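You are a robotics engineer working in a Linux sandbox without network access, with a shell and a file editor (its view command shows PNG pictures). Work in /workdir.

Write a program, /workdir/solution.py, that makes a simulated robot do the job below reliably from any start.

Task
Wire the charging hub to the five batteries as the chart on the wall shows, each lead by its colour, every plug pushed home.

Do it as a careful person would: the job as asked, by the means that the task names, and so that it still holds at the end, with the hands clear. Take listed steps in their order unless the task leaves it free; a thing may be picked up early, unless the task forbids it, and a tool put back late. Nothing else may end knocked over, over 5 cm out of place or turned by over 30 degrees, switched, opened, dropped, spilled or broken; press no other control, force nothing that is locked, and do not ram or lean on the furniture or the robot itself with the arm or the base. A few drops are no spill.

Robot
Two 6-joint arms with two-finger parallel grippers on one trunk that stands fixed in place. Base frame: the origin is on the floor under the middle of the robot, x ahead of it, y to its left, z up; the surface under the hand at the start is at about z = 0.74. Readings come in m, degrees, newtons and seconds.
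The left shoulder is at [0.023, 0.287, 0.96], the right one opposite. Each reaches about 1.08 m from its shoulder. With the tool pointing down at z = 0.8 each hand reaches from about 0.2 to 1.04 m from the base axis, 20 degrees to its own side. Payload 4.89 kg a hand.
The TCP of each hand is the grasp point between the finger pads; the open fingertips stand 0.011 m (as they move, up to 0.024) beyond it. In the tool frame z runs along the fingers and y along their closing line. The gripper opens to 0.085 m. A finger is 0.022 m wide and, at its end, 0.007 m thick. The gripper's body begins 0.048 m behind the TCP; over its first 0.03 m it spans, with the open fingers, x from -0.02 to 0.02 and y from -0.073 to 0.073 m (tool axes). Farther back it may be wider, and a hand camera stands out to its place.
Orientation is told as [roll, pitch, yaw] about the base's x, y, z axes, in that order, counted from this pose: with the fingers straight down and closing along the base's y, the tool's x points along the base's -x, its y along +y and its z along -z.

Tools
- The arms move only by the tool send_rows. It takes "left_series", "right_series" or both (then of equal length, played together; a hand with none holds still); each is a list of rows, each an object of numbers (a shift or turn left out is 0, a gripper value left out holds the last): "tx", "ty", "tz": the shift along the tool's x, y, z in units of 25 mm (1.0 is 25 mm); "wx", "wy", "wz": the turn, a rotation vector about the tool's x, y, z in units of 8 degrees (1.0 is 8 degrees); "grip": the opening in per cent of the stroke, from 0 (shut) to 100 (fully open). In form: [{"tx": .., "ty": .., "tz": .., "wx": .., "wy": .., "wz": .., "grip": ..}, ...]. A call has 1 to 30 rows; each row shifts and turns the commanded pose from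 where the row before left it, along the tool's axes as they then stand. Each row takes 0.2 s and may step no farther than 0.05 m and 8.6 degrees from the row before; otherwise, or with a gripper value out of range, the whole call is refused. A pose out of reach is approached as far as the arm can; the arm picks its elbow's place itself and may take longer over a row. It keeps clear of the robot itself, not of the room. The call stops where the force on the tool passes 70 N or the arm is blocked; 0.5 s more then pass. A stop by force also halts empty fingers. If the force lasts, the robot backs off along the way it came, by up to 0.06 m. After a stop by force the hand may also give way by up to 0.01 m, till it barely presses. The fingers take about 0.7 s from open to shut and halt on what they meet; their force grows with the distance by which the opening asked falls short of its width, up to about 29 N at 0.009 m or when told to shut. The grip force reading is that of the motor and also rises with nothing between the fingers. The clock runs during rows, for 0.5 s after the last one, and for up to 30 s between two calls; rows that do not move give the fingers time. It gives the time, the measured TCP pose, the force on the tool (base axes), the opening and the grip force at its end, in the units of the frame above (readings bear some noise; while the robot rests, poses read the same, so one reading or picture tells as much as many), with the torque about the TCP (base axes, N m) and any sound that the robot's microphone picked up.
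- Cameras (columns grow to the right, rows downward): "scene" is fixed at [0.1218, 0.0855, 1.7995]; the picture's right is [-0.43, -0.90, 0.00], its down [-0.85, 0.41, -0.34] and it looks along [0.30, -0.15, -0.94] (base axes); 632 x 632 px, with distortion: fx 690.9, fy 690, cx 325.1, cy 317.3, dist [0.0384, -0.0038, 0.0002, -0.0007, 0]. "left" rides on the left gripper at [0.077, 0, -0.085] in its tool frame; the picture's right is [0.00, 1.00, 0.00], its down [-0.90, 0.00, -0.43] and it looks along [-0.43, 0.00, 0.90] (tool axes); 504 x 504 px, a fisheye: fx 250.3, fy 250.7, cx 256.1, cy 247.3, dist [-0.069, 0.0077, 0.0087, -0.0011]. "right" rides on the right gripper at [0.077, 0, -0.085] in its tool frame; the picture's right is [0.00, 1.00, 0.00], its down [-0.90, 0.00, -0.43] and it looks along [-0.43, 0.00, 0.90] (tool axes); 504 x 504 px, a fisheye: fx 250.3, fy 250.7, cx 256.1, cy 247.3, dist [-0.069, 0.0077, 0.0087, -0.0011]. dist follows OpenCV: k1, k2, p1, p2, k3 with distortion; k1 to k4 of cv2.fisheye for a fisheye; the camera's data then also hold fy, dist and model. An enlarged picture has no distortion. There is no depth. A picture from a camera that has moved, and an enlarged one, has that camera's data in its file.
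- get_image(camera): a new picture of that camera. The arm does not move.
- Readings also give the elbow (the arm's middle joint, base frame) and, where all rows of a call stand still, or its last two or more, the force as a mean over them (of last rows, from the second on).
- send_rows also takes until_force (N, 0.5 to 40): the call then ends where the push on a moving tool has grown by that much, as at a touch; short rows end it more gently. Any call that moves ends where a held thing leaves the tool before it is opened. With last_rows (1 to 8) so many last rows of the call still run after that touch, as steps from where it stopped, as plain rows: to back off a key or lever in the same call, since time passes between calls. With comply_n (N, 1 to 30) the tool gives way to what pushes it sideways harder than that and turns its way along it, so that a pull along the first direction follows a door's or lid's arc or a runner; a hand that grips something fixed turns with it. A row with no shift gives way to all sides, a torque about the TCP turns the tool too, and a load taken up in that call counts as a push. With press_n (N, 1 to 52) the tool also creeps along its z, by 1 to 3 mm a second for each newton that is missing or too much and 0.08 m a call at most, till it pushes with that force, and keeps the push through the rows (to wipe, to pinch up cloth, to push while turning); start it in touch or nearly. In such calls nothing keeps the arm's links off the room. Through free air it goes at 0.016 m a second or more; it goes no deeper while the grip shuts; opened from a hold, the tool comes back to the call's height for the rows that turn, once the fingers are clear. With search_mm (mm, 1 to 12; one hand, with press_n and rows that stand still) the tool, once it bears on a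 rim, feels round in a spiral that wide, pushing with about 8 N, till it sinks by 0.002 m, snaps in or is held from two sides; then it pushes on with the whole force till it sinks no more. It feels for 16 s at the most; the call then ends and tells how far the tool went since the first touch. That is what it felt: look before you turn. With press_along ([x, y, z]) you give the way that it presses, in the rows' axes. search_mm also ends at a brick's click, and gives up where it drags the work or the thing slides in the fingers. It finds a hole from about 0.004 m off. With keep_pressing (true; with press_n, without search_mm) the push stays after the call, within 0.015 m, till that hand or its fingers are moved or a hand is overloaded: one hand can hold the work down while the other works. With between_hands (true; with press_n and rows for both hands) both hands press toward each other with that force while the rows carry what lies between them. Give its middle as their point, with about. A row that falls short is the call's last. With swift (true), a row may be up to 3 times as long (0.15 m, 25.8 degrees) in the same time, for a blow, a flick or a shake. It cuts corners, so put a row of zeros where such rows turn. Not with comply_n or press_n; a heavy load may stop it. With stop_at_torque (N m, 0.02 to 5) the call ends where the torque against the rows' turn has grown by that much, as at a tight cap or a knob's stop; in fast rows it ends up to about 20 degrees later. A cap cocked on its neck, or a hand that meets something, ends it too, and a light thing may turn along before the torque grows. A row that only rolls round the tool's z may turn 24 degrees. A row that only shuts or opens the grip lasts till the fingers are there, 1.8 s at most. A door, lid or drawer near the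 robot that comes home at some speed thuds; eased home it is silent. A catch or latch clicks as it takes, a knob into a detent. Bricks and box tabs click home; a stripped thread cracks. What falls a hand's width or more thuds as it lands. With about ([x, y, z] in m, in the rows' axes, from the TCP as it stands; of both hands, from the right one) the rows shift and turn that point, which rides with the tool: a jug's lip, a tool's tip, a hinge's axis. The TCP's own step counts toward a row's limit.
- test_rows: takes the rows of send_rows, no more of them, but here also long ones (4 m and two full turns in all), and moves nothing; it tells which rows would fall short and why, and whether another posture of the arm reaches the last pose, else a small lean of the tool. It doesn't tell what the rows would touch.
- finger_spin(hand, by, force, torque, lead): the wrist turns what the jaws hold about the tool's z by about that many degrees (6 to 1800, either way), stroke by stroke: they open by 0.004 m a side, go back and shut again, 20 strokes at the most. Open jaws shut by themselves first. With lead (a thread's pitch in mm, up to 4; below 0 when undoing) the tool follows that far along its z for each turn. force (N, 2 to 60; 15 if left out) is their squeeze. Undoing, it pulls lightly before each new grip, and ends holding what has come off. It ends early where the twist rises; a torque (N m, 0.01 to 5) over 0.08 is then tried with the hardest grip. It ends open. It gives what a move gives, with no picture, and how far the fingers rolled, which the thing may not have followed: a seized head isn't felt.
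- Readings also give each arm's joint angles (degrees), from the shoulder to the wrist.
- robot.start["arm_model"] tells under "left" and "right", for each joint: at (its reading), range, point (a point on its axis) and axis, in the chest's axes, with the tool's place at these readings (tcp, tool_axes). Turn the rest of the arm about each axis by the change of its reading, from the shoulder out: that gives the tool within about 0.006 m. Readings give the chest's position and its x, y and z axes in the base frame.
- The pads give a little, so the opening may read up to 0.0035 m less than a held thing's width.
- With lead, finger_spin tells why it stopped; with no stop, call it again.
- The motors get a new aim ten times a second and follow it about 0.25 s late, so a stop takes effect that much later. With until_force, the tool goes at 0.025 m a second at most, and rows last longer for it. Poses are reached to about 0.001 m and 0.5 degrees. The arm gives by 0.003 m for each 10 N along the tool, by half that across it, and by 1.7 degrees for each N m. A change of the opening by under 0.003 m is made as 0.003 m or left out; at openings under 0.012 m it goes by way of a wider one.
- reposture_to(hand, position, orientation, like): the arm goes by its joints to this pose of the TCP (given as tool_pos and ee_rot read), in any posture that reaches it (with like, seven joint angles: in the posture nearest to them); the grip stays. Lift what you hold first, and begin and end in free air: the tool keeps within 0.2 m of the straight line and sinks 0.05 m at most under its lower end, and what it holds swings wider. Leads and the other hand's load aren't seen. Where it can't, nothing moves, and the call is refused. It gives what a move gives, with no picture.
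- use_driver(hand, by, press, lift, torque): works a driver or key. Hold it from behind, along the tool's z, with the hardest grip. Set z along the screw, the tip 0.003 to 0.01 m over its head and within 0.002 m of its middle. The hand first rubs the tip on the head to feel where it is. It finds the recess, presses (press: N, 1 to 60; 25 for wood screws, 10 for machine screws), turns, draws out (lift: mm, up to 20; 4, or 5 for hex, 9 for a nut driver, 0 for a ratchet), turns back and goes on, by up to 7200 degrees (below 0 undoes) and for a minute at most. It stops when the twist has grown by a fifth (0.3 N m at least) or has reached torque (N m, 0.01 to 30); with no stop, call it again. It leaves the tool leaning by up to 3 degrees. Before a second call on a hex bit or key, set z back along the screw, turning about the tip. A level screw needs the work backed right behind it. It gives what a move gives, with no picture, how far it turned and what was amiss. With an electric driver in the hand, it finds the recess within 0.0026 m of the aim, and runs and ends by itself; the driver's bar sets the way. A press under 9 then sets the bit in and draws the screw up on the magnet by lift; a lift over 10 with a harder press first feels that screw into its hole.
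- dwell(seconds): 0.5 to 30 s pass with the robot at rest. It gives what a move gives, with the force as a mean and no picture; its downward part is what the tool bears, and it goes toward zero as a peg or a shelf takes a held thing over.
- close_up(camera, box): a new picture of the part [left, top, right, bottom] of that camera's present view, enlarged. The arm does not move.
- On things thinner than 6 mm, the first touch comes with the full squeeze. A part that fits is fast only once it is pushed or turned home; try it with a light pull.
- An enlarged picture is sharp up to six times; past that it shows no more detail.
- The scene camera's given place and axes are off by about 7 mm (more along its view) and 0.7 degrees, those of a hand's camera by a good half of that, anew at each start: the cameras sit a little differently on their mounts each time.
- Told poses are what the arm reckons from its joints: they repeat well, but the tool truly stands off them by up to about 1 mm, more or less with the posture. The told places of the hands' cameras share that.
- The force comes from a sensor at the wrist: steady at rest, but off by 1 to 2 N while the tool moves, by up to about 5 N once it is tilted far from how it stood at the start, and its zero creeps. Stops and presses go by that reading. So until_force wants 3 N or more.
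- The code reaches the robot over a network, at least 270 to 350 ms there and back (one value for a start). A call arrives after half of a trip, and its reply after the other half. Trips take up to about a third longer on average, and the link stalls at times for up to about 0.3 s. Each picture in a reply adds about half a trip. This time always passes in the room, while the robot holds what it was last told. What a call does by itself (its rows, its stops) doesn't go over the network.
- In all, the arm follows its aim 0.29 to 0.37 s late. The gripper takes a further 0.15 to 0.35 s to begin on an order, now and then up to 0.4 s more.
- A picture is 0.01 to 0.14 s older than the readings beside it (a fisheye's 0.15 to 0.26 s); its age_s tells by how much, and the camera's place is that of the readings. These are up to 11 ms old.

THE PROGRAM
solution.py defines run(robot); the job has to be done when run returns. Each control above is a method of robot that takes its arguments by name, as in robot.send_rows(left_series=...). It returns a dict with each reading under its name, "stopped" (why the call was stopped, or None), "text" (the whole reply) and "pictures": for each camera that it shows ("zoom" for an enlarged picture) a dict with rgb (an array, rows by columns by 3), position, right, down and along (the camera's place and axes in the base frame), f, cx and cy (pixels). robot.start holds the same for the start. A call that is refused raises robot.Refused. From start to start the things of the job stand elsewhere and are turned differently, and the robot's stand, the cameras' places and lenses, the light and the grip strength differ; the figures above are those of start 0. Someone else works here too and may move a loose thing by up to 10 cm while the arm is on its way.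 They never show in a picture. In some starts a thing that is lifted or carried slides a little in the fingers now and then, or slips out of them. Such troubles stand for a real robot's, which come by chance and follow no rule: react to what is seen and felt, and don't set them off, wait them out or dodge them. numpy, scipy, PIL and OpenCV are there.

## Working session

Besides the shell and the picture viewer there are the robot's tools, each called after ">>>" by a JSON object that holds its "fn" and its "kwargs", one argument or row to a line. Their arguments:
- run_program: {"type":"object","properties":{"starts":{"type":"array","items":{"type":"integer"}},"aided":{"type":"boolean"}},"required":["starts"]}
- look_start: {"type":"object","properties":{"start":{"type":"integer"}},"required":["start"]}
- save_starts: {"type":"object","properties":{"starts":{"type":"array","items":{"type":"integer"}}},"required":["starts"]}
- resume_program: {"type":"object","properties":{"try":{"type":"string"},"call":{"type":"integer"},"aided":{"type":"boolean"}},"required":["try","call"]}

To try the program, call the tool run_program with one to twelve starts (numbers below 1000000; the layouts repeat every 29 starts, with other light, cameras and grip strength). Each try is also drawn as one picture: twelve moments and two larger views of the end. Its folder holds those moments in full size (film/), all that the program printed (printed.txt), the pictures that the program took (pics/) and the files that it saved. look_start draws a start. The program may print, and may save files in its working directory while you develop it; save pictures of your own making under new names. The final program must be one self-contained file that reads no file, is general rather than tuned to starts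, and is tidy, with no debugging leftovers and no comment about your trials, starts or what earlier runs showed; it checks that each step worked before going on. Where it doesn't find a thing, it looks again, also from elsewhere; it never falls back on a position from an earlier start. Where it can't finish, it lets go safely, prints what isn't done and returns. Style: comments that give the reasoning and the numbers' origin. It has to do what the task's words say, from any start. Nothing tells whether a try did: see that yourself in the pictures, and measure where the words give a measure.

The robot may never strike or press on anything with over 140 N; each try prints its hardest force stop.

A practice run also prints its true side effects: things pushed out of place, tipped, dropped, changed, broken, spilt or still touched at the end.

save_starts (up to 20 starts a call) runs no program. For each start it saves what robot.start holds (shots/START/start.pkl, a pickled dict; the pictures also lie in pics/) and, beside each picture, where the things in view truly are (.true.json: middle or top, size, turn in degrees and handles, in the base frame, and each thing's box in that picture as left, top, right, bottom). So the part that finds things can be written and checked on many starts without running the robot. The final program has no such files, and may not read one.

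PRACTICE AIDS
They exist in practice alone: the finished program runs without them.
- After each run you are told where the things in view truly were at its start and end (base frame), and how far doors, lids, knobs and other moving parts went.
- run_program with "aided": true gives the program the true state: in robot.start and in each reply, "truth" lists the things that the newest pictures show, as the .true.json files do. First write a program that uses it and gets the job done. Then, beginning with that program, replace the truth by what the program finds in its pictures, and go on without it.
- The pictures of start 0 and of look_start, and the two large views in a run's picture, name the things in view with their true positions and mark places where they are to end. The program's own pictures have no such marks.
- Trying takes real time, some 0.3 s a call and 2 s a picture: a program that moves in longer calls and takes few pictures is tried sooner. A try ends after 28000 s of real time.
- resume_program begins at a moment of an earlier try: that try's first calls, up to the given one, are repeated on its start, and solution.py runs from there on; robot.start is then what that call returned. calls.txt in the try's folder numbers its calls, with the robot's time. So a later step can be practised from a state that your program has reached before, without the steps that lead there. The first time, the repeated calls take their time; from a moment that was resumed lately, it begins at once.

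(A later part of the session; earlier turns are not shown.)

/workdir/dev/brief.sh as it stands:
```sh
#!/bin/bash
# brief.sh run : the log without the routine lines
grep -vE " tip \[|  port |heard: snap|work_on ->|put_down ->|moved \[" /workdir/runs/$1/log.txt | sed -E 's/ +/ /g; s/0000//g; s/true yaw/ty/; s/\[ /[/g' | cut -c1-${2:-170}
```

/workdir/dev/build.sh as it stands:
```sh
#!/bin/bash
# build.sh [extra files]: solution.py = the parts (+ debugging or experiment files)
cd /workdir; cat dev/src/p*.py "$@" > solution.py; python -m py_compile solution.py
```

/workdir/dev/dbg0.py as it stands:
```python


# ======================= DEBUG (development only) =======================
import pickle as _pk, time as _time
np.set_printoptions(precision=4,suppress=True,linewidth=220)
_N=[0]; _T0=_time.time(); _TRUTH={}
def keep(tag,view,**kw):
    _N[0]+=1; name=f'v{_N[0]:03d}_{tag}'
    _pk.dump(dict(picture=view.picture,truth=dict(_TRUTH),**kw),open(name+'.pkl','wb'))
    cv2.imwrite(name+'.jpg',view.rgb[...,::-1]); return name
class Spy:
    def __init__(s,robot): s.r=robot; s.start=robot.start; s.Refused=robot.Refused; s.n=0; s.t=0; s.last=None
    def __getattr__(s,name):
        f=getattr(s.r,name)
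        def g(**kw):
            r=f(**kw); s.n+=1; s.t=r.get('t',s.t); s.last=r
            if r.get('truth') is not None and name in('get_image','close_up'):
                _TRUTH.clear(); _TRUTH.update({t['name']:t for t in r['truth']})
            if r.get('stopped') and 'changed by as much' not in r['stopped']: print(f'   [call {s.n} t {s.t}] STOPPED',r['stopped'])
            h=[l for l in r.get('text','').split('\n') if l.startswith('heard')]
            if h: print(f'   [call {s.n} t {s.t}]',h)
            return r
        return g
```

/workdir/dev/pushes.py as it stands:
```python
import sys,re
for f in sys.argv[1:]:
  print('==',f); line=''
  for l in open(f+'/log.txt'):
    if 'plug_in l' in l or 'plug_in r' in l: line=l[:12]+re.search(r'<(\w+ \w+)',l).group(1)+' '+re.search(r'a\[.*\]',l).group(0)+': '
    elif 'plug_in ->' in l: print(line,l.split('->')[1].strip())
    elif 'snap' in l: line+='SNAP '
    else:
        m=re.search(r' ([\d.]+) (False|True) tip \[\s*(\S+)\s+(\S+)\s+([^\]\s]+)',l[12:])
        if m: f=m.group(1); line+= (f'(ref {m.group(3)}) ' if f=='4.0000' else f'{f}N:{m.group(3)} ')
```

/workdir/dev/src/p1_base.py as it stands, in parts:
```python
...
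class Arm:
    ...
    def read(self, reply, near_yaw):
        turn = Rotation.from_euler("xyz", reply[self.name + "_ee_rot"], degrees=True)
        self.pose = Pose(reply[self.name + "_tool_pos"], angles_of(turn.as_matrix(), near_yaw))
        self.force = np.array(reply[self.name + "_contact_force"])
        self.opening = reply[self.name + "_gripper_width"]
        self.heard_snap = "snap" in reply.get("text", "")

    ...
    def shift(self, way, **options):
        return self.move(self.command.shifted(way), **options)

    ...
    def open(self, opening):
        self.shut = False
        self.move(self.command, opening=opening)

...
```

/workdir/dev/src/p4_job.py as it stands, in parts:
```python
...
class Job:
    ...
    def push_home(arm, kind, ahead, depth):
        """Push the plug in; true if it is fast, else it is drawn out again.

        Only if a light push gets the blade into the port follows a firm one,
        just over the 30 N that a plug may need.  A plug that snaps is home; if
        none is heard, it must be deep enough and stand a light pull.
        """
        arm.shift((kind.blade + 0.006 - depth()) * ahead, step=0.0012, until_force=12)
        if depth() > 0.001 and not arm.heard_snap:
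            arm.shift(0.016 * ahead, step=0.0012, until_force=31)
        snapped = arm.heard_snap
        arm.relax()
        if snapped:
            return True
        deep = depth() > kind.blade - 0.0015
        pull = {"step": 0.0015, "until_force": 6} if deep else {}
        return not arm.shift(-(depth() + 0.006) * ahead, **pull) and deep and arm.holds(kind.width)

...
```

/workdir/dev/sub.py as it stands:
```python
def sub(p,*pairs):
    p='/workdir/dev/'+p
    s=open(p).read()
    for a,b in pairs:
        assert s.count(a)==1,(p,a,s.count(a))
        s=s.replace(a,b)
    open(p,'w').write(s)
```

```bash
cd /workdir && dev/build.sh dev/dbg0.py dev/dbg.py; dev/brief.sh 023_start5 170 | grep -vE "carry -> True|plug_in|fit v|MOVE FAILED let_go|work_on" | awk '$1>=74 && $1<=200'; echo; dev/brief.sh 023_start11 170 | grep -vE "carry -> True|plug_in|fit v|MOVE FAILED let_go|work_on" | awk '$1>=120 && $1<=235'; python dev/pushes.py runs/023_start* | tail -30
```

```text
 78 120.1 survey v033 real 212 rW(-37,103,99) rS(-9,-443,-90) oW(-197,125,93) oS(-165,-421,-87) yW(-14,219,81) yS(-21,-323,-84) bW(-227,221,90) bS(-233,-328,-90) 
 78 120.1 move_aside <yellow small [521. -323.5 745.8] a[-84. 0. -0.]>
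 78 120.1 move_aside -> False
 78 120.1 drag_out <yellow small [521. -323.5 745.8] a[-84. 0. -0.]>
 81 125.1 loose v034_examine <yellow small [522.2 -324. 744.2] a[-84.3 -0.1 0.8]> 0.8800 err [1. 1. 0.1] ty -84. tilt 90 (0.7400, 0.7490)
 84 131.4 touch_down -> 0.0004 right <[521.9 -324. 772.8] [0. 0. 0.]>
 87 140.4 drag_out -> True
 90 142.2 survey v036 real 251 rW(-37,103,99) rS(-9,-443,-90) oW(-197,125,93) oS(-165,-421,-87) yW(-14,219,81) yS(-45,-324,-93) bW(-227,221,90) bS(-233,-328,-93) 
 90 142.2 move_aside <red wide [504.7 103.1 745.8] a[99. 0. 0.]>
 93 150.3 loose v037_examine <red wide [505.3 103.8 744.2] a[100. 0.1 0. ]> 0.7500 err [-0.6 -0.7 -1.8] ty 100. tilt 90 (0.7400, 0.7520)
 96 159.9 touch_down -> 0.0004 left <[498.8 113.1 767.2] [125. 0. -40.]>
 97 161.6 close -> 0.0177 35.7000 z 5.1000
 98 163.2 put_down left <red wide [6.5 -0. -26.9] a[0. 0.1 40.3]> <red wide [505.3 103.8 744.2] a[100. 0.1 0. ]>
 103 173.4 move_aside -> True
 106 177.8 survey v039 real 316 rW(-86,103,96) rS(-12,-428,-81) oW(-197,125,93) oS(-165,-421,-87) yW(-17,215,84) yS(-45,-327,-93) bW(-227,221,90) bS(-233,-328,-93) 
 109 184.6 loose v040_examine <red wide [455.9 105.5 744.2] a[96.9 -0.1 -0.8]> 0.8900 err [-1. 1. -0.8] ty 97. tilt 89 (0.7400, 0.7490)
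 112 191.1 touch_down -> 0.0001 left <[456.6 99.6 763.8] [96.9 0. 0. ]>
 113 193.0 close -> 0.0167 35.8000 z 0.4000
 127 218.0 survey v043 real 399 rS(-18,-350,-81) oW(-197,125,93) oS(-165,-421,-87) yW(-17,215,84) yS(-45,-327,-93) bW(-227,221,90) bS(-233,-328,-90) 
 129 218.0 survey v045 real 405 rS(-18,-350,-81) oW(-196,125,93) oS(-165,-421,-87) yW(-17,215,87) yS(-45,-327,-93) bW(-227,221,93) bS(-233,-328,-90) 
 129 218.0 move_aside <red small [523.7 -350.4 745.8] a[-81. 0. -0.]>
 129 218.0 move_aside -> False
 129 218.0 drag_out <red small [523.7 -350.4 745.8] a[-81. 0. -0.]>
 132 224.6 loose v046_examine <red small [525.1 -350.9 744.2] a[-82.2 0.1 0.2]> 0.8800 err [0.9 0.1 0.2] ty -82. tilt 90 (0.7400, 0.7490)
 135 230.9 touch_down -> 0.0001 right <[521.9 -350.9 772.8] [0. 0. 0.]>
 138 238.8 drag_out -> True
 141 240.6 survey v048 real 442 rS(-35,-350,-87) oW(-196,125,93) oS(-166,-421,-87) yW(-16,215,84) yS(-53,-326,-96) bW(-227,221,93) bS(-233,-328,-90) 
 143 240.6 survey v050 real 448 rS(-35,-350,-87) oW(-196,125,93) oS(-166,-421,-87) yW(-16,215,84) yS(-53,-326,-96) bW(-226,221,90) bS(-233,-328,-90) 
 143 240.6 move_aside <red small [506.3 -350.1 745.8] a[-87. 0. -0.]>
 143 240.6 move_aside -> False
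 143 240.6 drag_out <red small [506.3 -350.1 745.8] a[-87. 0. -0.]>
 146 246.7 loose v051_examine <red small [507.7 -351.1 744.2] a[-88. 0.1 0. ]> 0.8800 err [0.6 -0.1 0.2] ty -88. tilt 90 (0.7400, 0.7490)
 149 253.3 touch_down -> 0. right <[511.7 -351.1 772.8] [0. 0. 0.]>
 152 263.3 drag_out -> True
 155 265.1 survey v053 real 492 rS(-62,-350,-93) oW(-196,125,93) oS(-165,-421,-87) yW(-16,215,84) yS(-75,-323,-105) bW(-227,221,93) bS(-233,-328,-90) 
 158 272.1 loose v054_examine <red small [480.6 -351.3 744.2] a[-93.2 0.4 0.4]> 0.8800 err [0.7 0.7 0.2] ty -93. tilt 90 (0.7400, 0.7490)
 161 277.2 survey v056 real 510 rS(-62,-351,-93) oW(-196,125,93) oS(-165,-421,-87) yW(-16,215,84) yS(-75,-323,-105) bW(-227,221,93) bS(-233,-328,-90) 
 161 277.2 move_aside <red small [479.5 -350.5 745.8] a[-93. 0. -0.]>
 164 283.7 loose v057_examine <red small [480.5 -351.1 744.2] a[-93.2 0.1 -0.4]> 0.7900 err [0.6 0.9 0.2] ty -93. tilt 90 (0.7400, 0.7490)
 167 290.6 touch_down -> -0.0001 right <[478.7 -346.7 768.1] [-68.2 0. 20. ]>
 168 292.2 close -> 0.0133 35.6000 z 5.4000
 169 293.9 put_down right <red small [-4.3 -0. -25.1] a[0. 0.1 -20.3]> <red small [480.5 -351.1 744.2] a[-93.2 0.1 -0.4]>
 175 310.1 move_aside -> True
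 178 314.5 survey v059 real 573 rS(-129,-320,-111) oW(-196,125,93) oS(-165,-421,-87) yW(-17,214,90) yS(-110,-316,-117) bW(-226,221,90) bS(-233,-328,-90) 
 181 321.0 loose v060_examine <orange wide [345. 128.3 744.2] a[93.3 -0. -0.3]> 0.9000 err [-0.9 1.8 0.2] ty 93. tilt 90 (0.7400, 0.7490)
 184 327.4 touch_down -> 0.0001 left <[345.4 122.3 763.8] [93.3 0. 0. ]>
 185 329.1 close -> 0.0167 35.8000 z 0.5000
 199 353.6 survey v063 real 639 rS(-129,-320,-111) oS(-165,-422,-87) yW(-17,214,90) yS(-110,-316,-117) bW(-227,221,90) bS(-233,-328,-93) 

 125 190.6 survey v045 real 379 rW(-12,125,90) rS(-10,-422,-90) oW(-229,199,96) oS(-182,-345,-87) bW(-116,211,87) bS(-136,-327,-75) 
 125 190.6 move_aside <red wide [429.5 124.6 746.2] a[90. 0. 0.]>
 125 190.6 move_aside -> False
 125 190.6 drag_out <red wide [429.5 124.6 746.2] a[90. 0. 0.]>
 128 195.5 loose v046_examine <red wide [430.9 126.6 744.5] a[90.3 0. 0.7]> 0.9000 err [-0.1 0.1 0.5] ty 90. tilt 90 (0.7400, 0.7490)
 131 201.7 touch_down -> 0. left <[420.9 126.6 773.2] [0. 0. 0.]>
 134 207.4 drag_out -> True
 137 209.1 survey v048 real 410 rW(-23,125,93) rS(-10,-423,-90) oW(-229,199,96) oS(-182,-345,-87) bW(-117,211,87) bS(-136,-327,-75) 
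 139 209.1 survey v050 real 415 rW(-23,125,93) rS(-10,-423,-90) oW(-229,199,96) oS(-182,-345,-87) bW(-117,211,87) bS(-136,-327,-75) 
 142 215.6 loose v051_examine <blue small [305.1 -327.4 744.6] a[-74.2 -0.8 0.7]> 0.8600 err [0.6 0.5 0.5] ty -74. tilt 90 (0.7400, 0.7490)
 145 221.7 touch_down -> -0.0004 right <[306.1 -320.9 766. ] [-74.2 -7.2 0. ]>
 146 223.4 close -> 0.0133 31.5000 z 1.6000
 161 247.1 survey v054 real 499 rW(-22,124,90) rS(-10,-423,-90) oW(-228,199,93) oS(-183,-345,-87) bW(-118,207,84) 
 163 247.1 survey v056 real 505 rW(-22,124,90) rS(-11,-423,-93) oW(-228,199,93) oS(-183,-345,-87) bW(-118,207,81) 
 163 247.1 move_aside <red wide [420. 124.5 746.2] a[90. 0. 0.]>
 163 247.1 move_aside -> False
 163 247.1 drag_out <red wide [420. 124.5 746.2] a[90. 0. 0.]>
 166 252.5 loose v057_examine <red wide [421.1 126.7 744.6] a[90.8 0. 0. ]> 0.8900 err [0.1 0.2 0.6] ty 91. tilt 90 (0.7400, 0.7490)
 169 258.6 touch_down -> 0. left <[420.9 126.7 773.2] [0. 0. 0.]>
 172 267.9 drag_out -> True
 175 269.6 survey v059 real 542 rW(-51,124,93) rS(-10,-421,-90) oW(-228,199,93) oS(-182,-345,-84) bW(-118,207,81) 
 175 269.6 move_aside <red small [431.5 -420.7 746.2] a[-90. 0. -0.]>
 178 275.7 loose v060_examine <red small [432.7 -420.3 744.6] a[-90.1 -0.1 1.5]> 0.7700 err [-0.3 1.7 0.6] ty -90. tilt 90 (0.7400, 0.7490)
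 181 283.5 touch_down -> -0.0003 right <[432.7 -431.6 767.6] [-90.1 0. -40. ]>
 182 285.0 close -> 0.0133 31.4000 z 3.3000
 183 286.4 put_down right <red small [6.4 -0. -24.5] a[0. -0. 41.5]> <red small [432.7 -420.3 744.6] a[-90.1 -0.1 1.5]>
 188 294.9 move_aside -> True
 191 299.0 survey v062 real 590 rW(-48,102,102) rS(-85,-426,-96) oW(-228,199,93) oS(-182,-345,-84) bW(-118,207,81) 
 194 304.5 loose v063_examine <orange small [259.5 -346.7 744.5] a[-85.8 -0.1 0.2]> 0.8600 err [0.3 1.3 0.5] ty -85. tilt 90 (0.7400, 0.7490)
 197 310.6 touch_down -> -0.0004 right <[261.9 -333.5 768.6] [-85.8 -8. 27. ]>
 198 312.1 close -> 0.0137 31.4000 z 4.1000
 200 313.6 NO REACH right <[395.1 -318.1 795.8] [-0.6 -4. 26.8]> (row 4, 5 (row 4: the arm would meet the robot's body; short by 0.014 m and 9.0 degrees; no clear posture
 200 313.6 carry -> False <[395.1 -318.1 795.8] [-0.6 -4. 26.8]>
 200 313.6 put_down right <orange small [1.1 0. -27.6] a[-0. 3.9 -26.8]> <orange small [259.6 -345.1 746.2] a[-84. 0. -0.]>
 208 327.3 survey v065 real 644 rW(-48,102,102) rS(-86,-426,-96) oW(-230,216,93) oS(-156,-247,-84) bW(-119,207,78) 
 211 332.8 loose v066_examine <orange small [285. -249.8 744.5] a[-83.6 -0.1 -7.2]> 0.8800 err [0.8 0.2 -2.2] ty -83. tilt 81 (0.7390, 0.7550)
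 214 338.9 touch_down -> 0. right <[284.4 -243.9 764.2] [-83.6 0. 0. ]>
 215 340.4 close -> 0.0129 32. z 0.1000
 229 362.6 survey v069 real 739 rW(-47,103,99) rS(-86,-426,-96) oW(-220,139,99) bW(-119,207,78) 
 232 369.2 loose v070_examine <orange wide [221.7 141. 744.6] a[101.1 -0.1 0.5]> 0.8900 err [-0.2 -0.5 0.6] ty 101. tilt 90 (0.7400, 0.7490)
 235 375.1 touch_down -> -0.0001 left <[224.9 135.5 765.8] [101.1 5.5 0. ]>
 207  369.9 blue wide a[ 0.   0.1 -1.2]: 12N:5.4 SNAP 31N:10.  True
 227  406.7 blue small a[0.  3.4 0. ]: 12N:2.7 SNAP 31N:6.6  True
 248  444.9 yellow wide a[ 0.  -0.1  0.1]: 12N:4.9 SNAP 31N:9.9  True
 269  484.0 yellow small a[-0.  -0.1 -0.7]: 12N:3.2 SNAP 31N:7.  True
 291  530.7 red small a[-0.  -0.1 -0.5]: 12N:3. SNAP 31N:7.1  True
 313  577.5 orange small a[ 0.  -0.1 -0.7]: 12N:3.2 SNAP 31N:6.7  True
== runs/023_start7
  40   50.0 green wide a[-0.  -0.  -0.7]: 12N:5.2 SNAP 31N:10.5  True
  61   87.7 green small a[ 0.   0.  -0.2]: 12N:3.4 SNAP 31N:7.7  True
 110  171.7 yellow wide a[-0.  -0.1 -1.1]: 12N:6. SNAP 31N:11.3  True
 148  239.7 orange wide a[ 0.1 -2.6  0.8]: 12N:6.2 SNAP 31N:11.1  True
 250  425.8 red small a[-0.   0.  -0.6]: 12N:2.7 SNAP 31N:7.7  True
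 271  461.8 yellow small a[-0.  -0.1 -2. ]: 12N:3.7 SNAP 31N:8.2  True
 293  504.7 red wide a[ 0.   0.2 -0.8]: 12N:6. SNAP 31N:11.2  True
 378  654.8 blue wide a[ -0.   -3.9 -27.1]: 12N:6. SNAP 31N:13.2  True
 399  691.9 blue small a[-0.2  6.1  0.9]: 12N:2.6 31N:8.6 6N:8.8  True
 422  732.8 orange small a[-0.  -0.1 -0.8]: 12N:3.2 SNAP 31N:8.  True
 452  778.8 blue small a[ 0.  -0.3  2.5]: 12N:3.1 SNAP 31N:7.7  True
== runs/023_start9
  42   54.8 orange small a[-0.  -0.2 -1.1]: 12N:0.9 (ref 0.) 12N:3. SNAP 31N:7.4  True
  71  105.2 orange wide a[  0.1  -4.1 -13.5]: 12N:7. SNAP 31N:13.7  True
 107  174.4 green small a[-0.  -0.  -0.2]: 12N:2.7 SNAP 31N:7.5  True
 128  212.1 yellow small a[ 0.   0.  -0.6]: 12N:2.4 SNAP 31N:7.6  True
 168  282.2 blue wide a[-0.1 -4.8 -0.9]: 12N:5.4 SNAP 31N:11.3  True
 189  320.4 blue small a[-0.3  6.   1.3]: 12N:1.6 SNAP 31N:7.9  True
 255  442.9 yellow wide a[ 0.   0.1 -4.5]: 12N:7.3 SNAP 31N:12.3  True
 277  486.5 green wide a[-0.   0.1 -0.7]: 12N:5.9 SNAP 31N:11.4  True
 298  525.1 red wide a[-0.   0.   0.1]: 12N:5.7 SNAP 31N:10.6  True
 319  562.8 red small a[ 0.   0.  -1.7]:  False
 332  584.6 red small a[ 0.   0.  -1.7]: 12N:3.5 SNAP 31N:8.3  True
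```

```bash
cd /workdir && python - <<'E'
exec(open('/workdir/dev/sub.py').read())
sub('src/p4_job.py',('arm.shift(0.016 * ahead, step=0.0012, until_force=31)','arm.shift(0.018 * ahead, step=0.0012, until_force=31)'))
E
dev/build.sh dev/dbg0.py dev/dbg.py; nproc
```

```text
2
```

>>> {"fn": "run_program", "kwargs": {
  "starts": [12,14,16,17,18,19,21,22,24,25,26,28],
  "aided": true
}}

```text
start 12: the program ran to its end; ended at 614 s after 371 calls; force stops 0; side effects: none; picture: runs/030_start12/film.png
truly, at the start (base frame, m): red lead middle [0.416, 0.162, 0.742]; red wide plug middle [0.404, 0.435, 0.744], turned 5.0 degrees; red small plug middle [0.44, -0.109, 0.744], turned -177.0 degrees; blue lead middle [0.391, -0.052, 0.743]; blue wide plug middle [0.406, 0.221, 0.747], turned 2.0 degrees; blue small plug middle [0.346, -0.32, 0.744], turned 171.0 degrees; yellow lead middle [0.456, 0.039, 0.742]; yellow wide plug middle [0.443, 0.313, 0.744], turned 3.0 degrees; yellow small plug middle [0.468, -0.234, 0.744], turned -177.0 degrees; green lead middle [0.379, -0.036, 0.742]; green wide plug middle [0.357, 0.237, 0.744], turned 5.0 degrees; green small plug middle [0.405, -0.305, 0.744], turned 176.0 degrees; orange lead middle [0.307, 0.057, 0.742]; orange wide plug middle [0.286, 0.331, 0.744], turned 4.0 degrees; orange small plug middle [0.327, -0.215, 0.744], turned -176.0 degrees
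truly, at the end (base frame, m): red lead middle [0.379, 0.076, 0.751]; red wide plug middle [0.477, 0.271, 0.776], turned -90.0 degrees; red small plug middle [0.475, -0.115, 0.775], turned -90.0 degrees; blue lead middle [0.346, 0.099, 0.753]; blue wide plug middle [0.476, 0.233, 0.776], turned -90.0 degrees; blue small plug middle [0.475, -0.003, 0.776], turned -90.0 degrees; yellow lead middle [0.369, 0.082, 0.75]; yellow wide plug middle [0.477, 0.195, 0.776], turned -90.0 degrees; yellow small plug middle [0.466, -0.064, 0.745], turned -88.0 degrees; green lead middle [0.343, 0.046, 0.758]; green wide plug middle [0.477, 0.157, 0.776], turned -90.0 degrees; green small plug middle [0.475, -0.059, 0.776], turned -90.0 degrees; orange lead middle [0.35, -0.018, 0.756]; orange wide plug middle [0.476, 0.119, 0.776], turned -90.0 degrees; orange small plug middle [0.475, -0.171, 0.776], turned -90.0 degrees
home 9 steps 29 drags 0 tows 3 putdowns 1 asides 1 snaps 9 pops 0 failedmoves 0 real 1668
Stopped early: some plugs could not be found, gripped or pushed home.
Not done: the yellow lead's small plug is not home in its port.

start 14: the program ran to its end; ended at 542 s after 319 calls; force stops 0; side effects: none; picture: runs/030_start14/film.png
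truly, at the start (base frame, m): red lead middle [0.426, 0.082, 0.742]; red wide plug middle [0.481, 0.351, 0.744], turned -12.0 degrees; red small plug middle [0.374, -0.186, 0.744], turned 169.0 degrees; blue lead middle [0.302, -0.158, 0.742]; blue wide plug middle [0.29, 0.116, 0.744], turned 3.0 degrees; blue small plug middle [0.314, -0.431, 0.744], turned -177.0 degrees; yellow lead middle [0.423, -0.052, 0.742]; yellow wide plug middle [0.47, 0.219, 0.744], turned -13.0 degrees; yellow small plug middle [0.392, -0.323, 0.744], turned 175.0 degrees; green lead middle [0.36, -0.119, 0.742]; green wide plug middle [0.341, 0.155, 0.744], turned 4.0 degrees; green small plug middle [0.379, -0.391, 0.744], turned -176.0 degrees; orange lead middle [0.26, 0.105, 0.742]; orange wide plug middle [0.269, 0.379, 0.744], turned -2.0 degrees; orange small plug middle [0.25, -0.168, 0.744], turned 178.0 degrees
truly, at the end (base frame, m): red lead middle [0.374, -0.023, 0.753]; red wide plug middle [0.476, 0.171, 0.776], turned -90.0 degrees; red small plug middle [0.475, -0.215, 0.776], turned -90.0 degrees; blue lead middle [0.345, -0.001, 0.754]; blue wide plug middle [0.476, 0.133, 0.776], turned -90.0 degrees; blue small plug middle [0.475, -0.103, 0.776], turned -90.0 degrees; yellow lead middle [0.392, -0.115, 0.752]; yellow wide plug middle [0.476, 0.095, 0.776], turned -90.0 degrees; yellow small plug middle [0.475, -0.327, 0.776], turned -90.0 degrees; green lead middle [0.343, -0.032, 0.755]; green wide plug middle [0.476, 0.057, 0.776], turned -90.0 degrees; green small plug middle [0.475, -0.159, 0.776], turned -90.0 degrees; orange lead middle [0.349, -0.128, 0.756]; orange wide plug middle [0.477, 0.019, 0.776], turned -90.0 degrees; orange small plug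 middle [0.475, -0.271, 0.776], turned -90.0 degrees
home 10 steps 15 drags 1 tows 0 putdowns 1 asides 1 snaps 10 pops 0 failedmoves 0 real 1429

start 16: the program ran to its end; ended at 531 s after 309 calls; force stops 0; side effects: none; picture: runs/030_start16/film.png
truly, at the start (base frame, m): red lead middle [0.497, 0.026, 0.742]; red wide plug middle [0.479, 0.3, 0.744], turned 4.0 degrees; red small plug middle [0.495, -0.246, 0.744], turned 170.0 degrees; blue lead middle [0.343, -0.162, 0.742]; blue wide plug middle [0.328, 0.112, 0.744], turned 3.0 degrees; blue small plug middle [0.358, -0.435, 0.744], turned -177.0 degrees; yellow lead middle [0.52, -0.041, 0.742]; yellow wide plug middle [0.509, 0.233, 0.744], turned 2.0 degrees; yellow small plug middle [0.53, -0.314, 0.744], turned 176.0 degrees; green lead middle [0.463, -0.168, 0.742]; green wide plug middle [0.402, 0.099, 0.744], turned 13.0 degrees; green small plug middle [0.524, -0.435, 0.744], turned -167.0 degrees; orange lead middle [0.382, 0.084, 0.742]; orange wide plug middle [0.4, 0.358, 0.744], turned -4.0 degrees; orange small plug middle [0.365, -0.189, 0.744], turned 176.0 degrees
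truly, at the end (base frame, m): red lead middle [0.424, -0.018, 0.751]; red wide plug middle [0.526, 0.171, 0.776], turned -90.0 degrees; red small plug middle [0.525, -0.215, 0.776], turned -90.0 degrees; blue lead middle [0.394, 0.006, 0.755]; blue wide plug middle [0.526, 0.133, 0.776], turned -90.0 degrees; blue small plug middle [0.525, -0.103, 0.776], turned -90.0 degrees; yellow lead middle [0.442, -0.117, 0.752]; yellow wide plug middle [0.526, 0.095, 0.776], turned -90.0 degrees; yellow small plug middle [0.525, -0.327, 0.776], turned -90.0 degrees; green lead middle [0.4, -0.081, 0.754]; green wide plug middle [0.526, 0.057, 0.776], turned -90.0 degrees; green small plug middle [0.525, -0.159, 0.776], turned -90.0 degrees; orange lead middle [0.398, -0.122, 0.758]; orange wide plug middle [0.527, 0.019, 0.776], turned -90.0 degrees; orange small plug middle [0.525, -0.271, 0.776], turned -90.0 degrees
home 10 steps 16 drags 2 tows 0 putdowns 1 asides 1 snaps 10 pops 0 failedmoves 0 real 1533

start 17: the program ran to its end; ended at 451 s after 259 calls; force stops 0; side effects: none; picture: runs/030_start17/film.png
truly, at the start (base frame, m): red lead middle [0.362, 0.097, 0.743]; red wide plug middle [0.334, 0.368, 0.744], turned 4.0 degrees; red small plug middle [0.396, -0.173, 0.744], turned -175.0 degrees; blue lead middle [0.251, -0.03, 0.742]; blue wide plug middle [0.233, 0.244, 0.744], turned 9.0 degrees; blue small plug middle [0.263, -0.303, 0.744], turned -178.0 degrees; yellow lead middle [0.35, 0.021, 0.743]; yellow wide plug middle [0.372, 0.294, 0.744], turned -7.0 degrees; yellow small plug middle [0.33, -0.251, 0.744], turned 175.0 degrees; green lead middle [0.344, 0.111, 0.743]; green wide plug middle [0.398, 0.378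, 0.744], turned -8.0 degrees; green small plug middle [0.303, -0.157, 0.744], turned 169.0 degrees; orange lead middle [0.259, 0.134, 0.742]; orange wide plug middle [0.24, 0.406, 0.744], turned 8.0 degrees; orange small plug middle [0.268, -0.138, 0.744], turned 178.0 degrees
truly, at the end (base frame, m): red lead middle [0.323, 0.076, 0.753]; red wide plug middle [0.426, 0.271, 0.776], turned -90.0 degrees; red small plug middle [0.425, -0.115, 0.776], turned -90.0 degrees; blue lead middle [0.292, 0.113, 0.756]; blue wide plug middle [0.426, 0.233, 0.776], turned -90.0 degrees; blue small plug middle [0.425, -0.003, 0.776], turned -90.0 degrees; yellow lead middle [0.343, -0.015, 0.752]; yellow wide plug middle [0.426, 0.195, 0.776], turned -90.0 degrees; yellow small plug middle [0.425, -0.227, 0.776], turned -90.0 degrees; green lead middle [0.297, 0.041, 0.755]; green wide plug middle [0.426, 0.157, 0.776], turned -90.0 degrees; green small plug middle [0.425, -0.059, 0.776], turned -90.0 degrees; orange lead middle [0.3, -0.015, 0.755]; orange wide plug middle [0.426, 0.119, 0.776], turned -90.0 degrees; orange small plug middle [0.425, -0.171, 0.776], turned -90.0 degrees
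home 10 steps 10 drags 0 tows 0 putdowns 0 asides 0 snaps 10 pops 0 failedmoves 0 real 1279
   [call 148 t 253.6] STOPPED stopped in row 1 (left hand): the held thing left the tool; the commanded pose is now the measured one

start 18: the program ran to its end; ended at 672 s after 370 calls; force stops 0; side effects: none; picture: runs/030_start18/film.png
truly, at the start (base frame, m): red lead middle [0.355, 0.118, 0.743]; red wide plug middle [0.305, 0.388, 0.744], turned 11.0 degrees; red small plug middle [0.407, -0.149, 0.744], turned -176.0 degrees; blue lead middle [0.331, -0.027, 0.744]; blue wide plug middle [0.374, 0.241, 0.744], turned 1.0 degrees; blue small plug middle [0.254, -0.287, 0.744], turned 170.0 degrees; yellow lead middle [0.38, 0.005, 0.742]; yellow wide plug middle [0.393, 0.278, 0.744], turned -4.0 degrees; yellow small plug middle [0.37, -0.265, 0.744], turned -180.0 degrees; green lead middle [0.273, 0.056, 0.742]; green wide plug middle [0.218, 0.322, 0.744], turned 1.0 degrees; green small plug middle [0.334, -0.207, 0.744], turned -179.0 degrees; orange lead middle [0.258, 0.044, 0.743]; orange wide plug middle [0.288, 0.315, 0.744], turned -4.0 degrees; orange small plug middle [0.245, -0.227, 0.744], turned 175.0 degrees
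truly, at the end (base frame, m): red lead middle [0.329, 0.079, 0.752]; red wide plug middle [0.426, 0.271, 0.776], turned -90.0 degrees; red small plug middle [0.425, -0.115, 0.776], turned -90.0 degrees; blue lead middle [0.294, 0.109, 0.753]; blue wide plug middle [0.426, 0.233, 0.776], turned -90.0 degrees; blue small plug middle [0.425, -0.003, 0.776], turned -90.0 degrees; yellow lead middle [0.341, -0.016, 0.752]; yellow wide plug middle [0.426, 0.195, 0.776], turned -90.0 degrees; yellow small plug middle [0.425, -0.227, 0.776], turned -90.0 degrees; green lead middle [0.296, 0.021, 0.755]; green wide plug middle [0.426, 0.157, 0.776], turned -90.0 degrees; green small plug middle [0.425, -0.059, 0.776], turned -90.0 degrees; orange lead middle [0.3, -0.017, 0.756]; orange wide plug middle [0.427, 0.119, 0.776], turned -90.0 degrees; orange small plug middle [0.425, -0.171, 0.776], turned -90.0 degrees
home 10 steps 20 drags 0 tows 1 putdowns 4 asides 4 snaps 10 pops 0 failedmoves 0 real 1758
   [call 93 t 146.2] STOPPED stopped in row 1 (left hand): the held thing left the tool; the commanded pose is now the measured one

start 19: the program ran to its end; ended at 781 s after 481 calls; force stops 0; side effects: none; picture: runs/030_start19/film.png
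truly, at the start (base frame, m): red lead middle [0.416, 0.022, 0.742]; red wide plug middle [0.421, 0.296, 0.744], turned -1.0 degrees; red small plug middle [0.411, -0.252, 0.744], turned 180.0 degrees; blue lead middle [0.325, -0.126, 0.742]; blue wide plug middle [0.318, 0.148, 0.744], turned 2.0 degrees; blue small plug middle [0.333, -0.399, 0.744], turned -178.0 degrees; yellow lead middle [0.472, -0.128, 0.742]; yellow wide plug middle [0.476, 0.147, 0.745], turned 6.0 degrees; yellow small plug middle [0.461, -0.401, 0.744], turned 178.0 degrees; green lead middle [0.51, 0.003, 0.743]; green wide plug middle [0.5, 0.278, 0.744], turned 2.0 degrees; green small plug middle [0.519, -0.27, 0.744], turned -178.0 degrees; orange lead middle [0.477, 0.084, 0.742]; orange wide plug middle [0.532, 0.351, 0.744], turned -11.0 degrees; orange small plug middle [0.437, -0.184, 0.744], turned -178.0 degrees
truly, at the end (base frame, m): red lead middle [0.426, -0.03, 0.752]; red wide plug middle [0.526, 0.171, 0.776], turned -89.0 degrees; red small plug middle [0.525, -0.215, 0.776], turned -90.0 degrees; blue lead middle [0.409, -0.028, 0.757]; blue wide plug middle [0.526, 0.133, 0.776], turned -90.0 degrees; blue small plug middle [0.525, -0.103, 0.776], turned -90.0 degrees; yellow lead middle [0.417, -0.107, 0.75]; yellow wide plug middle [0.504, 0.076, 0.745], turned -66.0 degrees; yellow small plug middle [0.524, -0.32, 0.776], turned -111.0 degrees; green lead middle [0.423, -0.116, 0.754]; green wide plug middle [0.526, 0.057, 0.776], turned -90.0 degrees; green small plug middle [0.387, -0.366, 0.746], turned -175.0 degrees; orange lead middle [0.425, -0.08, 0.754]; orange wide plug middle [0.526, 0.019, 0.776], turned -90.0 degrees; orange small plug middle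 [0.525, -0.27, 0.776], turned -91.0 degrees
home 8 steps 40 drags 1 tows 4 putdowns 2 asides 2 snaps 9 pops 1 failedmoves 0 real 2061
   [call 377 t 607.6] STOPPED stopped in row 1 (right hand): the held thing left the tool; the commanded pose is now the measured one
Stopped early: some plugs could not be found, gripped or pushed home.
Not done: the yellow lead's wide plug is not home in its port.
Not done: the green lead's small plug is not home in its port.

start 21: the program ran to its end; ended at 705 s after 422 calls; force stops 0; side effects: none; picture: runs/030_start21/film.png
truly, at the start (base frame, m): red lead middle [0.41, 0.008, 0.742]; red wide plug middle [0.398, 0.282, 0.744], turned 2.0 degrees; red small plug middle [0.422, -0.265, 0.744], turned -177.0 degrees; blue lead middle [0.247, -0.183, 0.742]; blue wide plug middle [0.207, 0.089, 0.744], turned 9.0 degrees; blue small plug middle [0.29, -0.453, 0.744], turned -171.0 degrees; yellow lead middle [0.378, -0.138, 0.742]; yellow wide plug middle [0.379, 0.136, 0.744], turned 4.0 degrees; yellow small plug middle [0.367, -0.411, 0.744], turned 177.0 degrees; green lead middle [0.313, -0.095, 0.742]; green wide plug middle [0.301, 0.18, 0.744], turned 3.0 degrees; green small plug middle [0.325, -0.368, 0.744], turned -178.0 degrees; orange lead middle [0.262, -0.083, 0.742]; orange wide plug middle [0.228, 0.188, 0.744], turned 5.0 degrees; orange small plug middle [0.34, -0.341, 0.745], turned -151.0 degrees
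truly, at the end (base frame, m): red lead middle [0.334, -0.025, 0.752]; red wide plug middle [0.426, 0.171, 0.776], turned -90.0 degrees; red small plug middle [0.425, -0.215, 0.776], turned -90.0 degrees; blue lead middle [0.293, 0.014, 0.754]; blue wide plug middle [0.426, 0.133, 0.776], turned -90.0 degrees; blue small plug middle [0.425, -0.103, 0.776], turned -90.0 degrees; yellow lead middle [0.341, -0.112, 0.752]; yellow wide plug middle [0.426, 0.095, 0.776], turned -90.0 degrees; yellow small plug middle [0.425, -0.327, 0.776], turned -90.0 degrees; green lead middle [0.292, -0.035, 0.755]; green wide plug middle [0.426, 0.057, 0.776], turned -90.0 degrees; green small plug middle [0.425, -0.159, 0.776], turned -90.0 degrees; orange lead middle [0.3, -0.133, 0.755]; orange wide plug middle [0.426, 0.019, 0.776], turned -90.0 degrees; orange small plug middle [0.425, -0.271, 0.776], turned -90.0 degrees
home 10 steps 22 drags 1 tows 4 putdowns 1 asides 1 snaps 10 pops 0 failedmoves 0 real 1817
   [call 284 t 465.4] STOPPED stopped in row 1 (right hand): the held thing left the tool; the commanded pose is now the measured one

start 22: the program ran to its end; ended at 495 s after 304 calls; force stops 0; side effects: none; picture: runs/030_start22/film.png
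truly, at the start (base frame, m): red lead middle [0.24, 0.034, 0.742]; red wide plug middle [0.276, 0.304, 0.744], turned 6.0 degrees; red small plug middle [0.206, -0.237, 0.744], turned 174.0 degrees; blue lead middle [0.361, -0.035, 0.742]; blue wide plug middle [0.332, 0.238, 0.744], turned 7.0 degrees; blue small plug middle [0.396, -0.306, 0.745], turned -168.0 degrees; yellow lead middle [0.391, -0.188, 0.742]; yellow wide plug middle [0.409, 0.085, 0.744], turned -3.0 degrees; yellow small plug middle [0.379, -0.46, 0.744], turned 180.0 degrees; green lead middle [0.258, -0.121, 0.743]; green wide plug middle [0.211, 0.145, 0.744], turned -3.0 degrees; green small plug middle [0.295, -0.389, 0.744], turned -170.0 degrees; orange lead middle [0.27, 0.01, 0.743]; orange wide plug middle [0.218, 0.278, 0.744], turned 10.0 degrees; orange small plug middle [0.313, -0.26, 0.744], turned -170.0 degrees
truly, at the end (base frame, m): red lead middle [0.322, -0.07, 0.761]; red wide plug middle [0.426, 0.121, 0.776], turned -90.0 degrees; red small plug middle [0.425, -0.265, 0.776], turned -90.0 degrees; blue lead middle [0.297, -0.049, 0.753]; blue wide plug middle [0.426, 0.083, 0.776], turned -90.0 degrees; blue small plug middle [0.425, -0.153, 0.776], turned -90.0 degrees; yellow lead middle [0.341, -0.165, 0.752]; yellow wide plug middle [0.426, 0.045, 0.776], turned -90.0 degrees; yellow small plug middle [0.425, -0.377, 0.776], turned -90.0 degrees; green lead middle [0.291, -0.109, 0.755]; green wide plug middle [0.427, 0.007, 0.776], turned -90.0 degrees; green small plug middle [0.425, -0.209, 0.776], turned -90.0 degrees; orange lead middle [0.3, -0.176, 0.754]; orange wide plug middle [0.426, -0.031, 0.777], turned -90.0 degrees; orange small plug middle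 [0.425, -0.321, 0.776], turned -90.0 degrees
home 10 steps 12 drags 1 tows 0 putdowns 0 asides 0 snaps 10 pops 0 failedmoves 0 real 1477

start 24: the program ran to its end; ended at 878 s after 500 calls; force stops 0; side effects: none; picture: runs/030_start24/film.png
truly, at the start (base frame, m): red lead middle [0.496, 0.036, 0.742]; red wide plug middle [0.496, 0.311, 0.744], turned -5.0 degrees; red small plug middle [0.501, -0.237, 0.744], turned -177.0 degrees; blue lead middle [0.338, -0.042, 0.742]; blue wide plug middle [0.316, 0.232, 0.744], turned 4.0 degrees; blue small plug middle [0.359, -0.314, 0.744], turned -176.0 degrees; yellow lead middle [0.459, -0.022, 0.743]; yellow wide plug middle [0.506, 0.247, 0.745], turned -16.0 degrees; yellow small plug middle [0.452, -0.29, 0.744], turned -166.0 degrees; green lead middle [0.449, -0.036, 0.742]; green wide plug middle [0.402, 0.234, 0.744], turned 10.0 degrees; green small plug middle [0.496, -0.305, 0.744], turned -170.0 degrees; orange lead middle [0.393, 0.142, 0.742]; orange wide plug middle [0.371, 0.415, 0.744], turned 5.0 degrees; orange small plug middle [0.416, -0.131, 0.744], turned -175.0 degrees
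truly, at the end (base frame, m): red lead middle [0.428, 0.03, 0.751]; red wide plug middle [0.527, 0.221, 0.776], turned -90.0 degrees; red small plug middle [0.525, -0.165, 0.776], turned -90.0 degrees; blue lead middle [0.396, 0.08, 0.754]; blue wide plug middle [0.526, 0.183, 0.776], turned -90.0 degrees; blue small plug middle [0.525, -0.053, 0.776], turned -90.0 degrees; yellow lead middle [0.436, -0.066, 0.754]; yellow wide plug middle [0.526, 0.145, 0.776], turned -90.0 degrees; yellow small plug middle [0.525, -0.277, 0.776], turned -90.0 degrees; green lead middle [0.427, -0.043, 0.754]; green wide plug middle [0.526, 0.107, 0.776], turned -90.0 degrees; green small plug middle [0.525, -0.109, 0.776], turned -90.0 degrees; orange lead middle [0.405, -0.054, 0.754]; orange wide plug middle [0.526, 0.069, 0.776], turned -90.0 degrees; orange small plug middle [0.525, -0.221, 0.776], turned -90.0 degrees
home 10 steps 27 drags 2 tows 3 putdowns 1 asides 1 snaps 12 pops 2 failedmoves 0 real 2205

start 25: the program ran to its end; ended at 478 s after 289 calls; force stops 0; side effects: none; picture: runs/030_start25/film.png
truly, at the start (base frame, m): red lead middle [0.373, 0.001, 0.742]; red wide plug middle [0.369, 0.276, 0.744], turned 1.0 degrees; red small plug middle [0.378, -0.272, 0.744], turned -179.0 degrees; blue lead middle [0.311, -0.049, 0.742]; blue wide plug middle [0.317, 0.226, 0.744], turned -1.0 degrees; blue small plug middle [0.308, -0.322, 0.744], turned 179.0 degrees; yellow lead middle [0.412, -0.074, 0.742]; yellow wide plug middle [0.428, 0.2, 0.744], turned -3.0 degrees; yellow small plug middle [0.397, -0.347, 0.744], turned 177.0 degrees; green lead middle [0.321, -0.152, 0.743]; green wide plug middle [0.256, 0.111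, 0.744], turned 26.0 degrees; green small plug middle [0.348, -0.423, 0.744], turned -175.0 degrees; orange lead middle [0.206, -0.004, 0.742]; orange wide plug middle [0.207, 0.27, 0.744], turned 0.0 degrees; orange small plug middle [0.206, -0.277, 0.744], turned 180.0 degrees
truly, at the end (base frame, m): red lead middle [0.325, -0.068, 0.752]; red wide plug middle [0.427, 0.121, 0.776], turned -90.0 degrees; red small plug middle [0.425, -0.265, 0.776], turned -90.0 degrees; blue lead middle [0.293, -0.037, 0.755]; blue wide plug middle [0.427, 0.083, 0.776], turned -90.0 degrees; blue small plug middle [0.425, -0.153, 0.776], turned -90.0 degrees; yellow lead middle [0.339, -0.167, 0.755]; yellow wide plug middle [0.426, 0.045, 0.776], turned -90.0 degrees; yellow small plug middle [0.425, -0.377, 0.776], turned -90.0 degrees; green lead middle [0.295, -0.124, 0.754]; green wide plug middle [0.426, 0.007, 0.776], turned -90.0 degrees; green small plug middle [0.425, -0.209, 0.776], turned -90.0 degrees; orange lead middle [0.298, -0.173, 0.758]; orange wide plug middle [0.426, -0.031, 0.776], turned -90.0 degrees; orange small plug middle [0.425, -0.321, 0.776], turned -90.0 degrees
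home 10 steps 13 drags 1 tows 0 putdowns 1 asides 0 snaps 10 pops 0 failedmoves 0 real 1415

start 26: the program ran to its end; ended at 542 s after 326 calls; force stops 0; side effects: none; picture: runs/030_start26/film.png
truly, at the start (base frame, m): red lead middle [0.476, -0.176, 0.742]; red wide plug middle [0.476, 0.099, 0.744], turned 0.0 degrees; red small plug middle [0.476, -0.449, 0.744], turned -180.0 degrees; blue lead middle [0.273, -0.159, 0.742]; blue wide plug middle [0.255, 0.115, 0.744], turned 4.0 degrees; blue small plug middle [0.291, -0.431, 0.744], turned -176.0 degrees; yellow lead middle [0.405, -0.058, 0.742]; yellow wide plug middle [0.396, 0.216, 0.744], turned 2.0 degrees; yellow small plug middle [0.413, -0.331, 0.744], turned -178.0 degrees; green lead middle [0.367, -0.125, 0.742]; green wide plug middle [0.358, 0.149, 0.744], turned 2.0 degrees; green small plug middle [0.375, -0.398, 0.744], turned -178.0 degrees; orange lead middle [0.292, 0.011, 0.742]; orange wide plug middle [0.289, 0.285, 0.744], turned 1.0 degrees; orange small plug middle [0.296, -0.262, 0.744], turned -179.0 degrees
truly, at the end (base frame, m): red lead middle [0.384, -0.081, 0.751]; red wide plug middle [0.477, 0.121, 0.776], turned -90.0 degrees; red small plug middle [0.475, -0.265, 0.776], turned -90.0 degrees; blue lead middle [0.342, -0.037, 0.756]; blue wide plug middle [0.477, 0.083, 0.776], turned -90.0 degrees; blue small plug middle [0.475, -0.153, 0.776], turned -90.0 degrees; yellow lead middle [0.389, -0.165, 0.753]; yellow wide plug middle [0.476, 0.045, 0.777], turned -90.0 degrees; yellow small plug middle [0.475, -0.377, 0.776], turned -90.0 degrees; green lead middle [0.346, -0.126, 0.754]; green wide plug middle [0.476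, 0.007, 0.776], turned -90.0 degrees; green small plug middle [0.475, -0.209, 0.776], turned -90.0 degrees; orange lead middle [0.35, -0.168, 0.754]; orange wide plug middle [0.477, -0.031, 0.776], turned -90.0 degrees; orange small plug middle [0.475, -0.321, 0.776], turned -90.0 degrees
home 10 steps 17 drags 2 tows 1 putdowns 1 asides 0 snaps 10 pops 0 failedmoves 1 real 1523
   [call 145 t 236.5] STOPPED stopped in row 3 (right hand): the held thing left the tool; the commanded pose is now the measured one

start 28: the program ran to its end; ended at 501 s after 297 calls; force stops 0; side effects: none; picture: runs/030_start28/film.png
truly, at the start (base frame, m): red lead middle [0.363, -0.055, 0.743]; red wide plug middle [0.337, 0.218, 0.744], turned 5.0 degrees; red small plug middle [0.384, -0.327, 0.744], turned -175.0 degrees; blue lead middle [0.282, -0.205, 0.742]; blue wide plug middle [0.292, 0.069, 0.744], turned -2.0 degrees; blue small plug middle [0.273, -0.479, 0.744], turned 178.0 degrees; yellow lead middle [0.416, -0.231, 0.743]; yellow wide plug middle [0.454, 0.04, 0.744], turned -6.0 degrees; yellow small plug middle [0.382, -0.502, 0.744], turned 172.0 degrees; green lead middle [0.444, -0.151, 0.742]; green wide plug middle [0.426, 0.12, 0.744], turned -5.0 degrees; green small plug middle [0.464, -0.423, 0.744], turned -176.0 degrees; orange lead middle [0.343, -0.059, 0.742]; orange wide plug middle [0.383, 0.203, 0.744], turned 8.0 degrees; orange small plug middle [0.306, -0.324, 0.744], turned 173.0 degrees
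truly, at the end (base frame, m): red lead middle [0.38, -0.111, 0.753]; red wide plug middle [0.476, 0.071, 0.776], turned -90.0 degrees; red small plug middle [0.475, -0.315, 0.776], turned -90.0 degrees; blue lead middle [0.343, -0.087, 0.755]; blue wide plug middle [0.476, 0.033, 0.776], turned -90.0 degrees; blue small plug middle [0.475, -0.203, 0.776], turned -90.0 degrees; yellow lead middle [0.39, -0.211, 0.753]; yellow wide plug middle [0.476, -0.005, 0.776], turned -90.0 degrees; yellow small plug middle [0.475, -0.427, 0.776], turned -90.0 degrees; green lead middle [0.367, -0.154, 0.757]; green wide plug middle [0.476, -0.043, 0.777], turned -90.0 degrees; green small plug middle [0.475, -0.259, 0.776], turned -90.0 degrees; orange lead middle [0.351, -0.221, 0.753]; orange wide plug middle [0.476, -0.081, 0.776], turned -90.0 degrees; orange small plug middle [0.475, -0.371, 0.776], turned -90.0 degrees
home 10 steps 14 drags 2 tows 0 putdowns 0 asides 0 snaps 10 pops 0 failedmoves 0 real 1464
```

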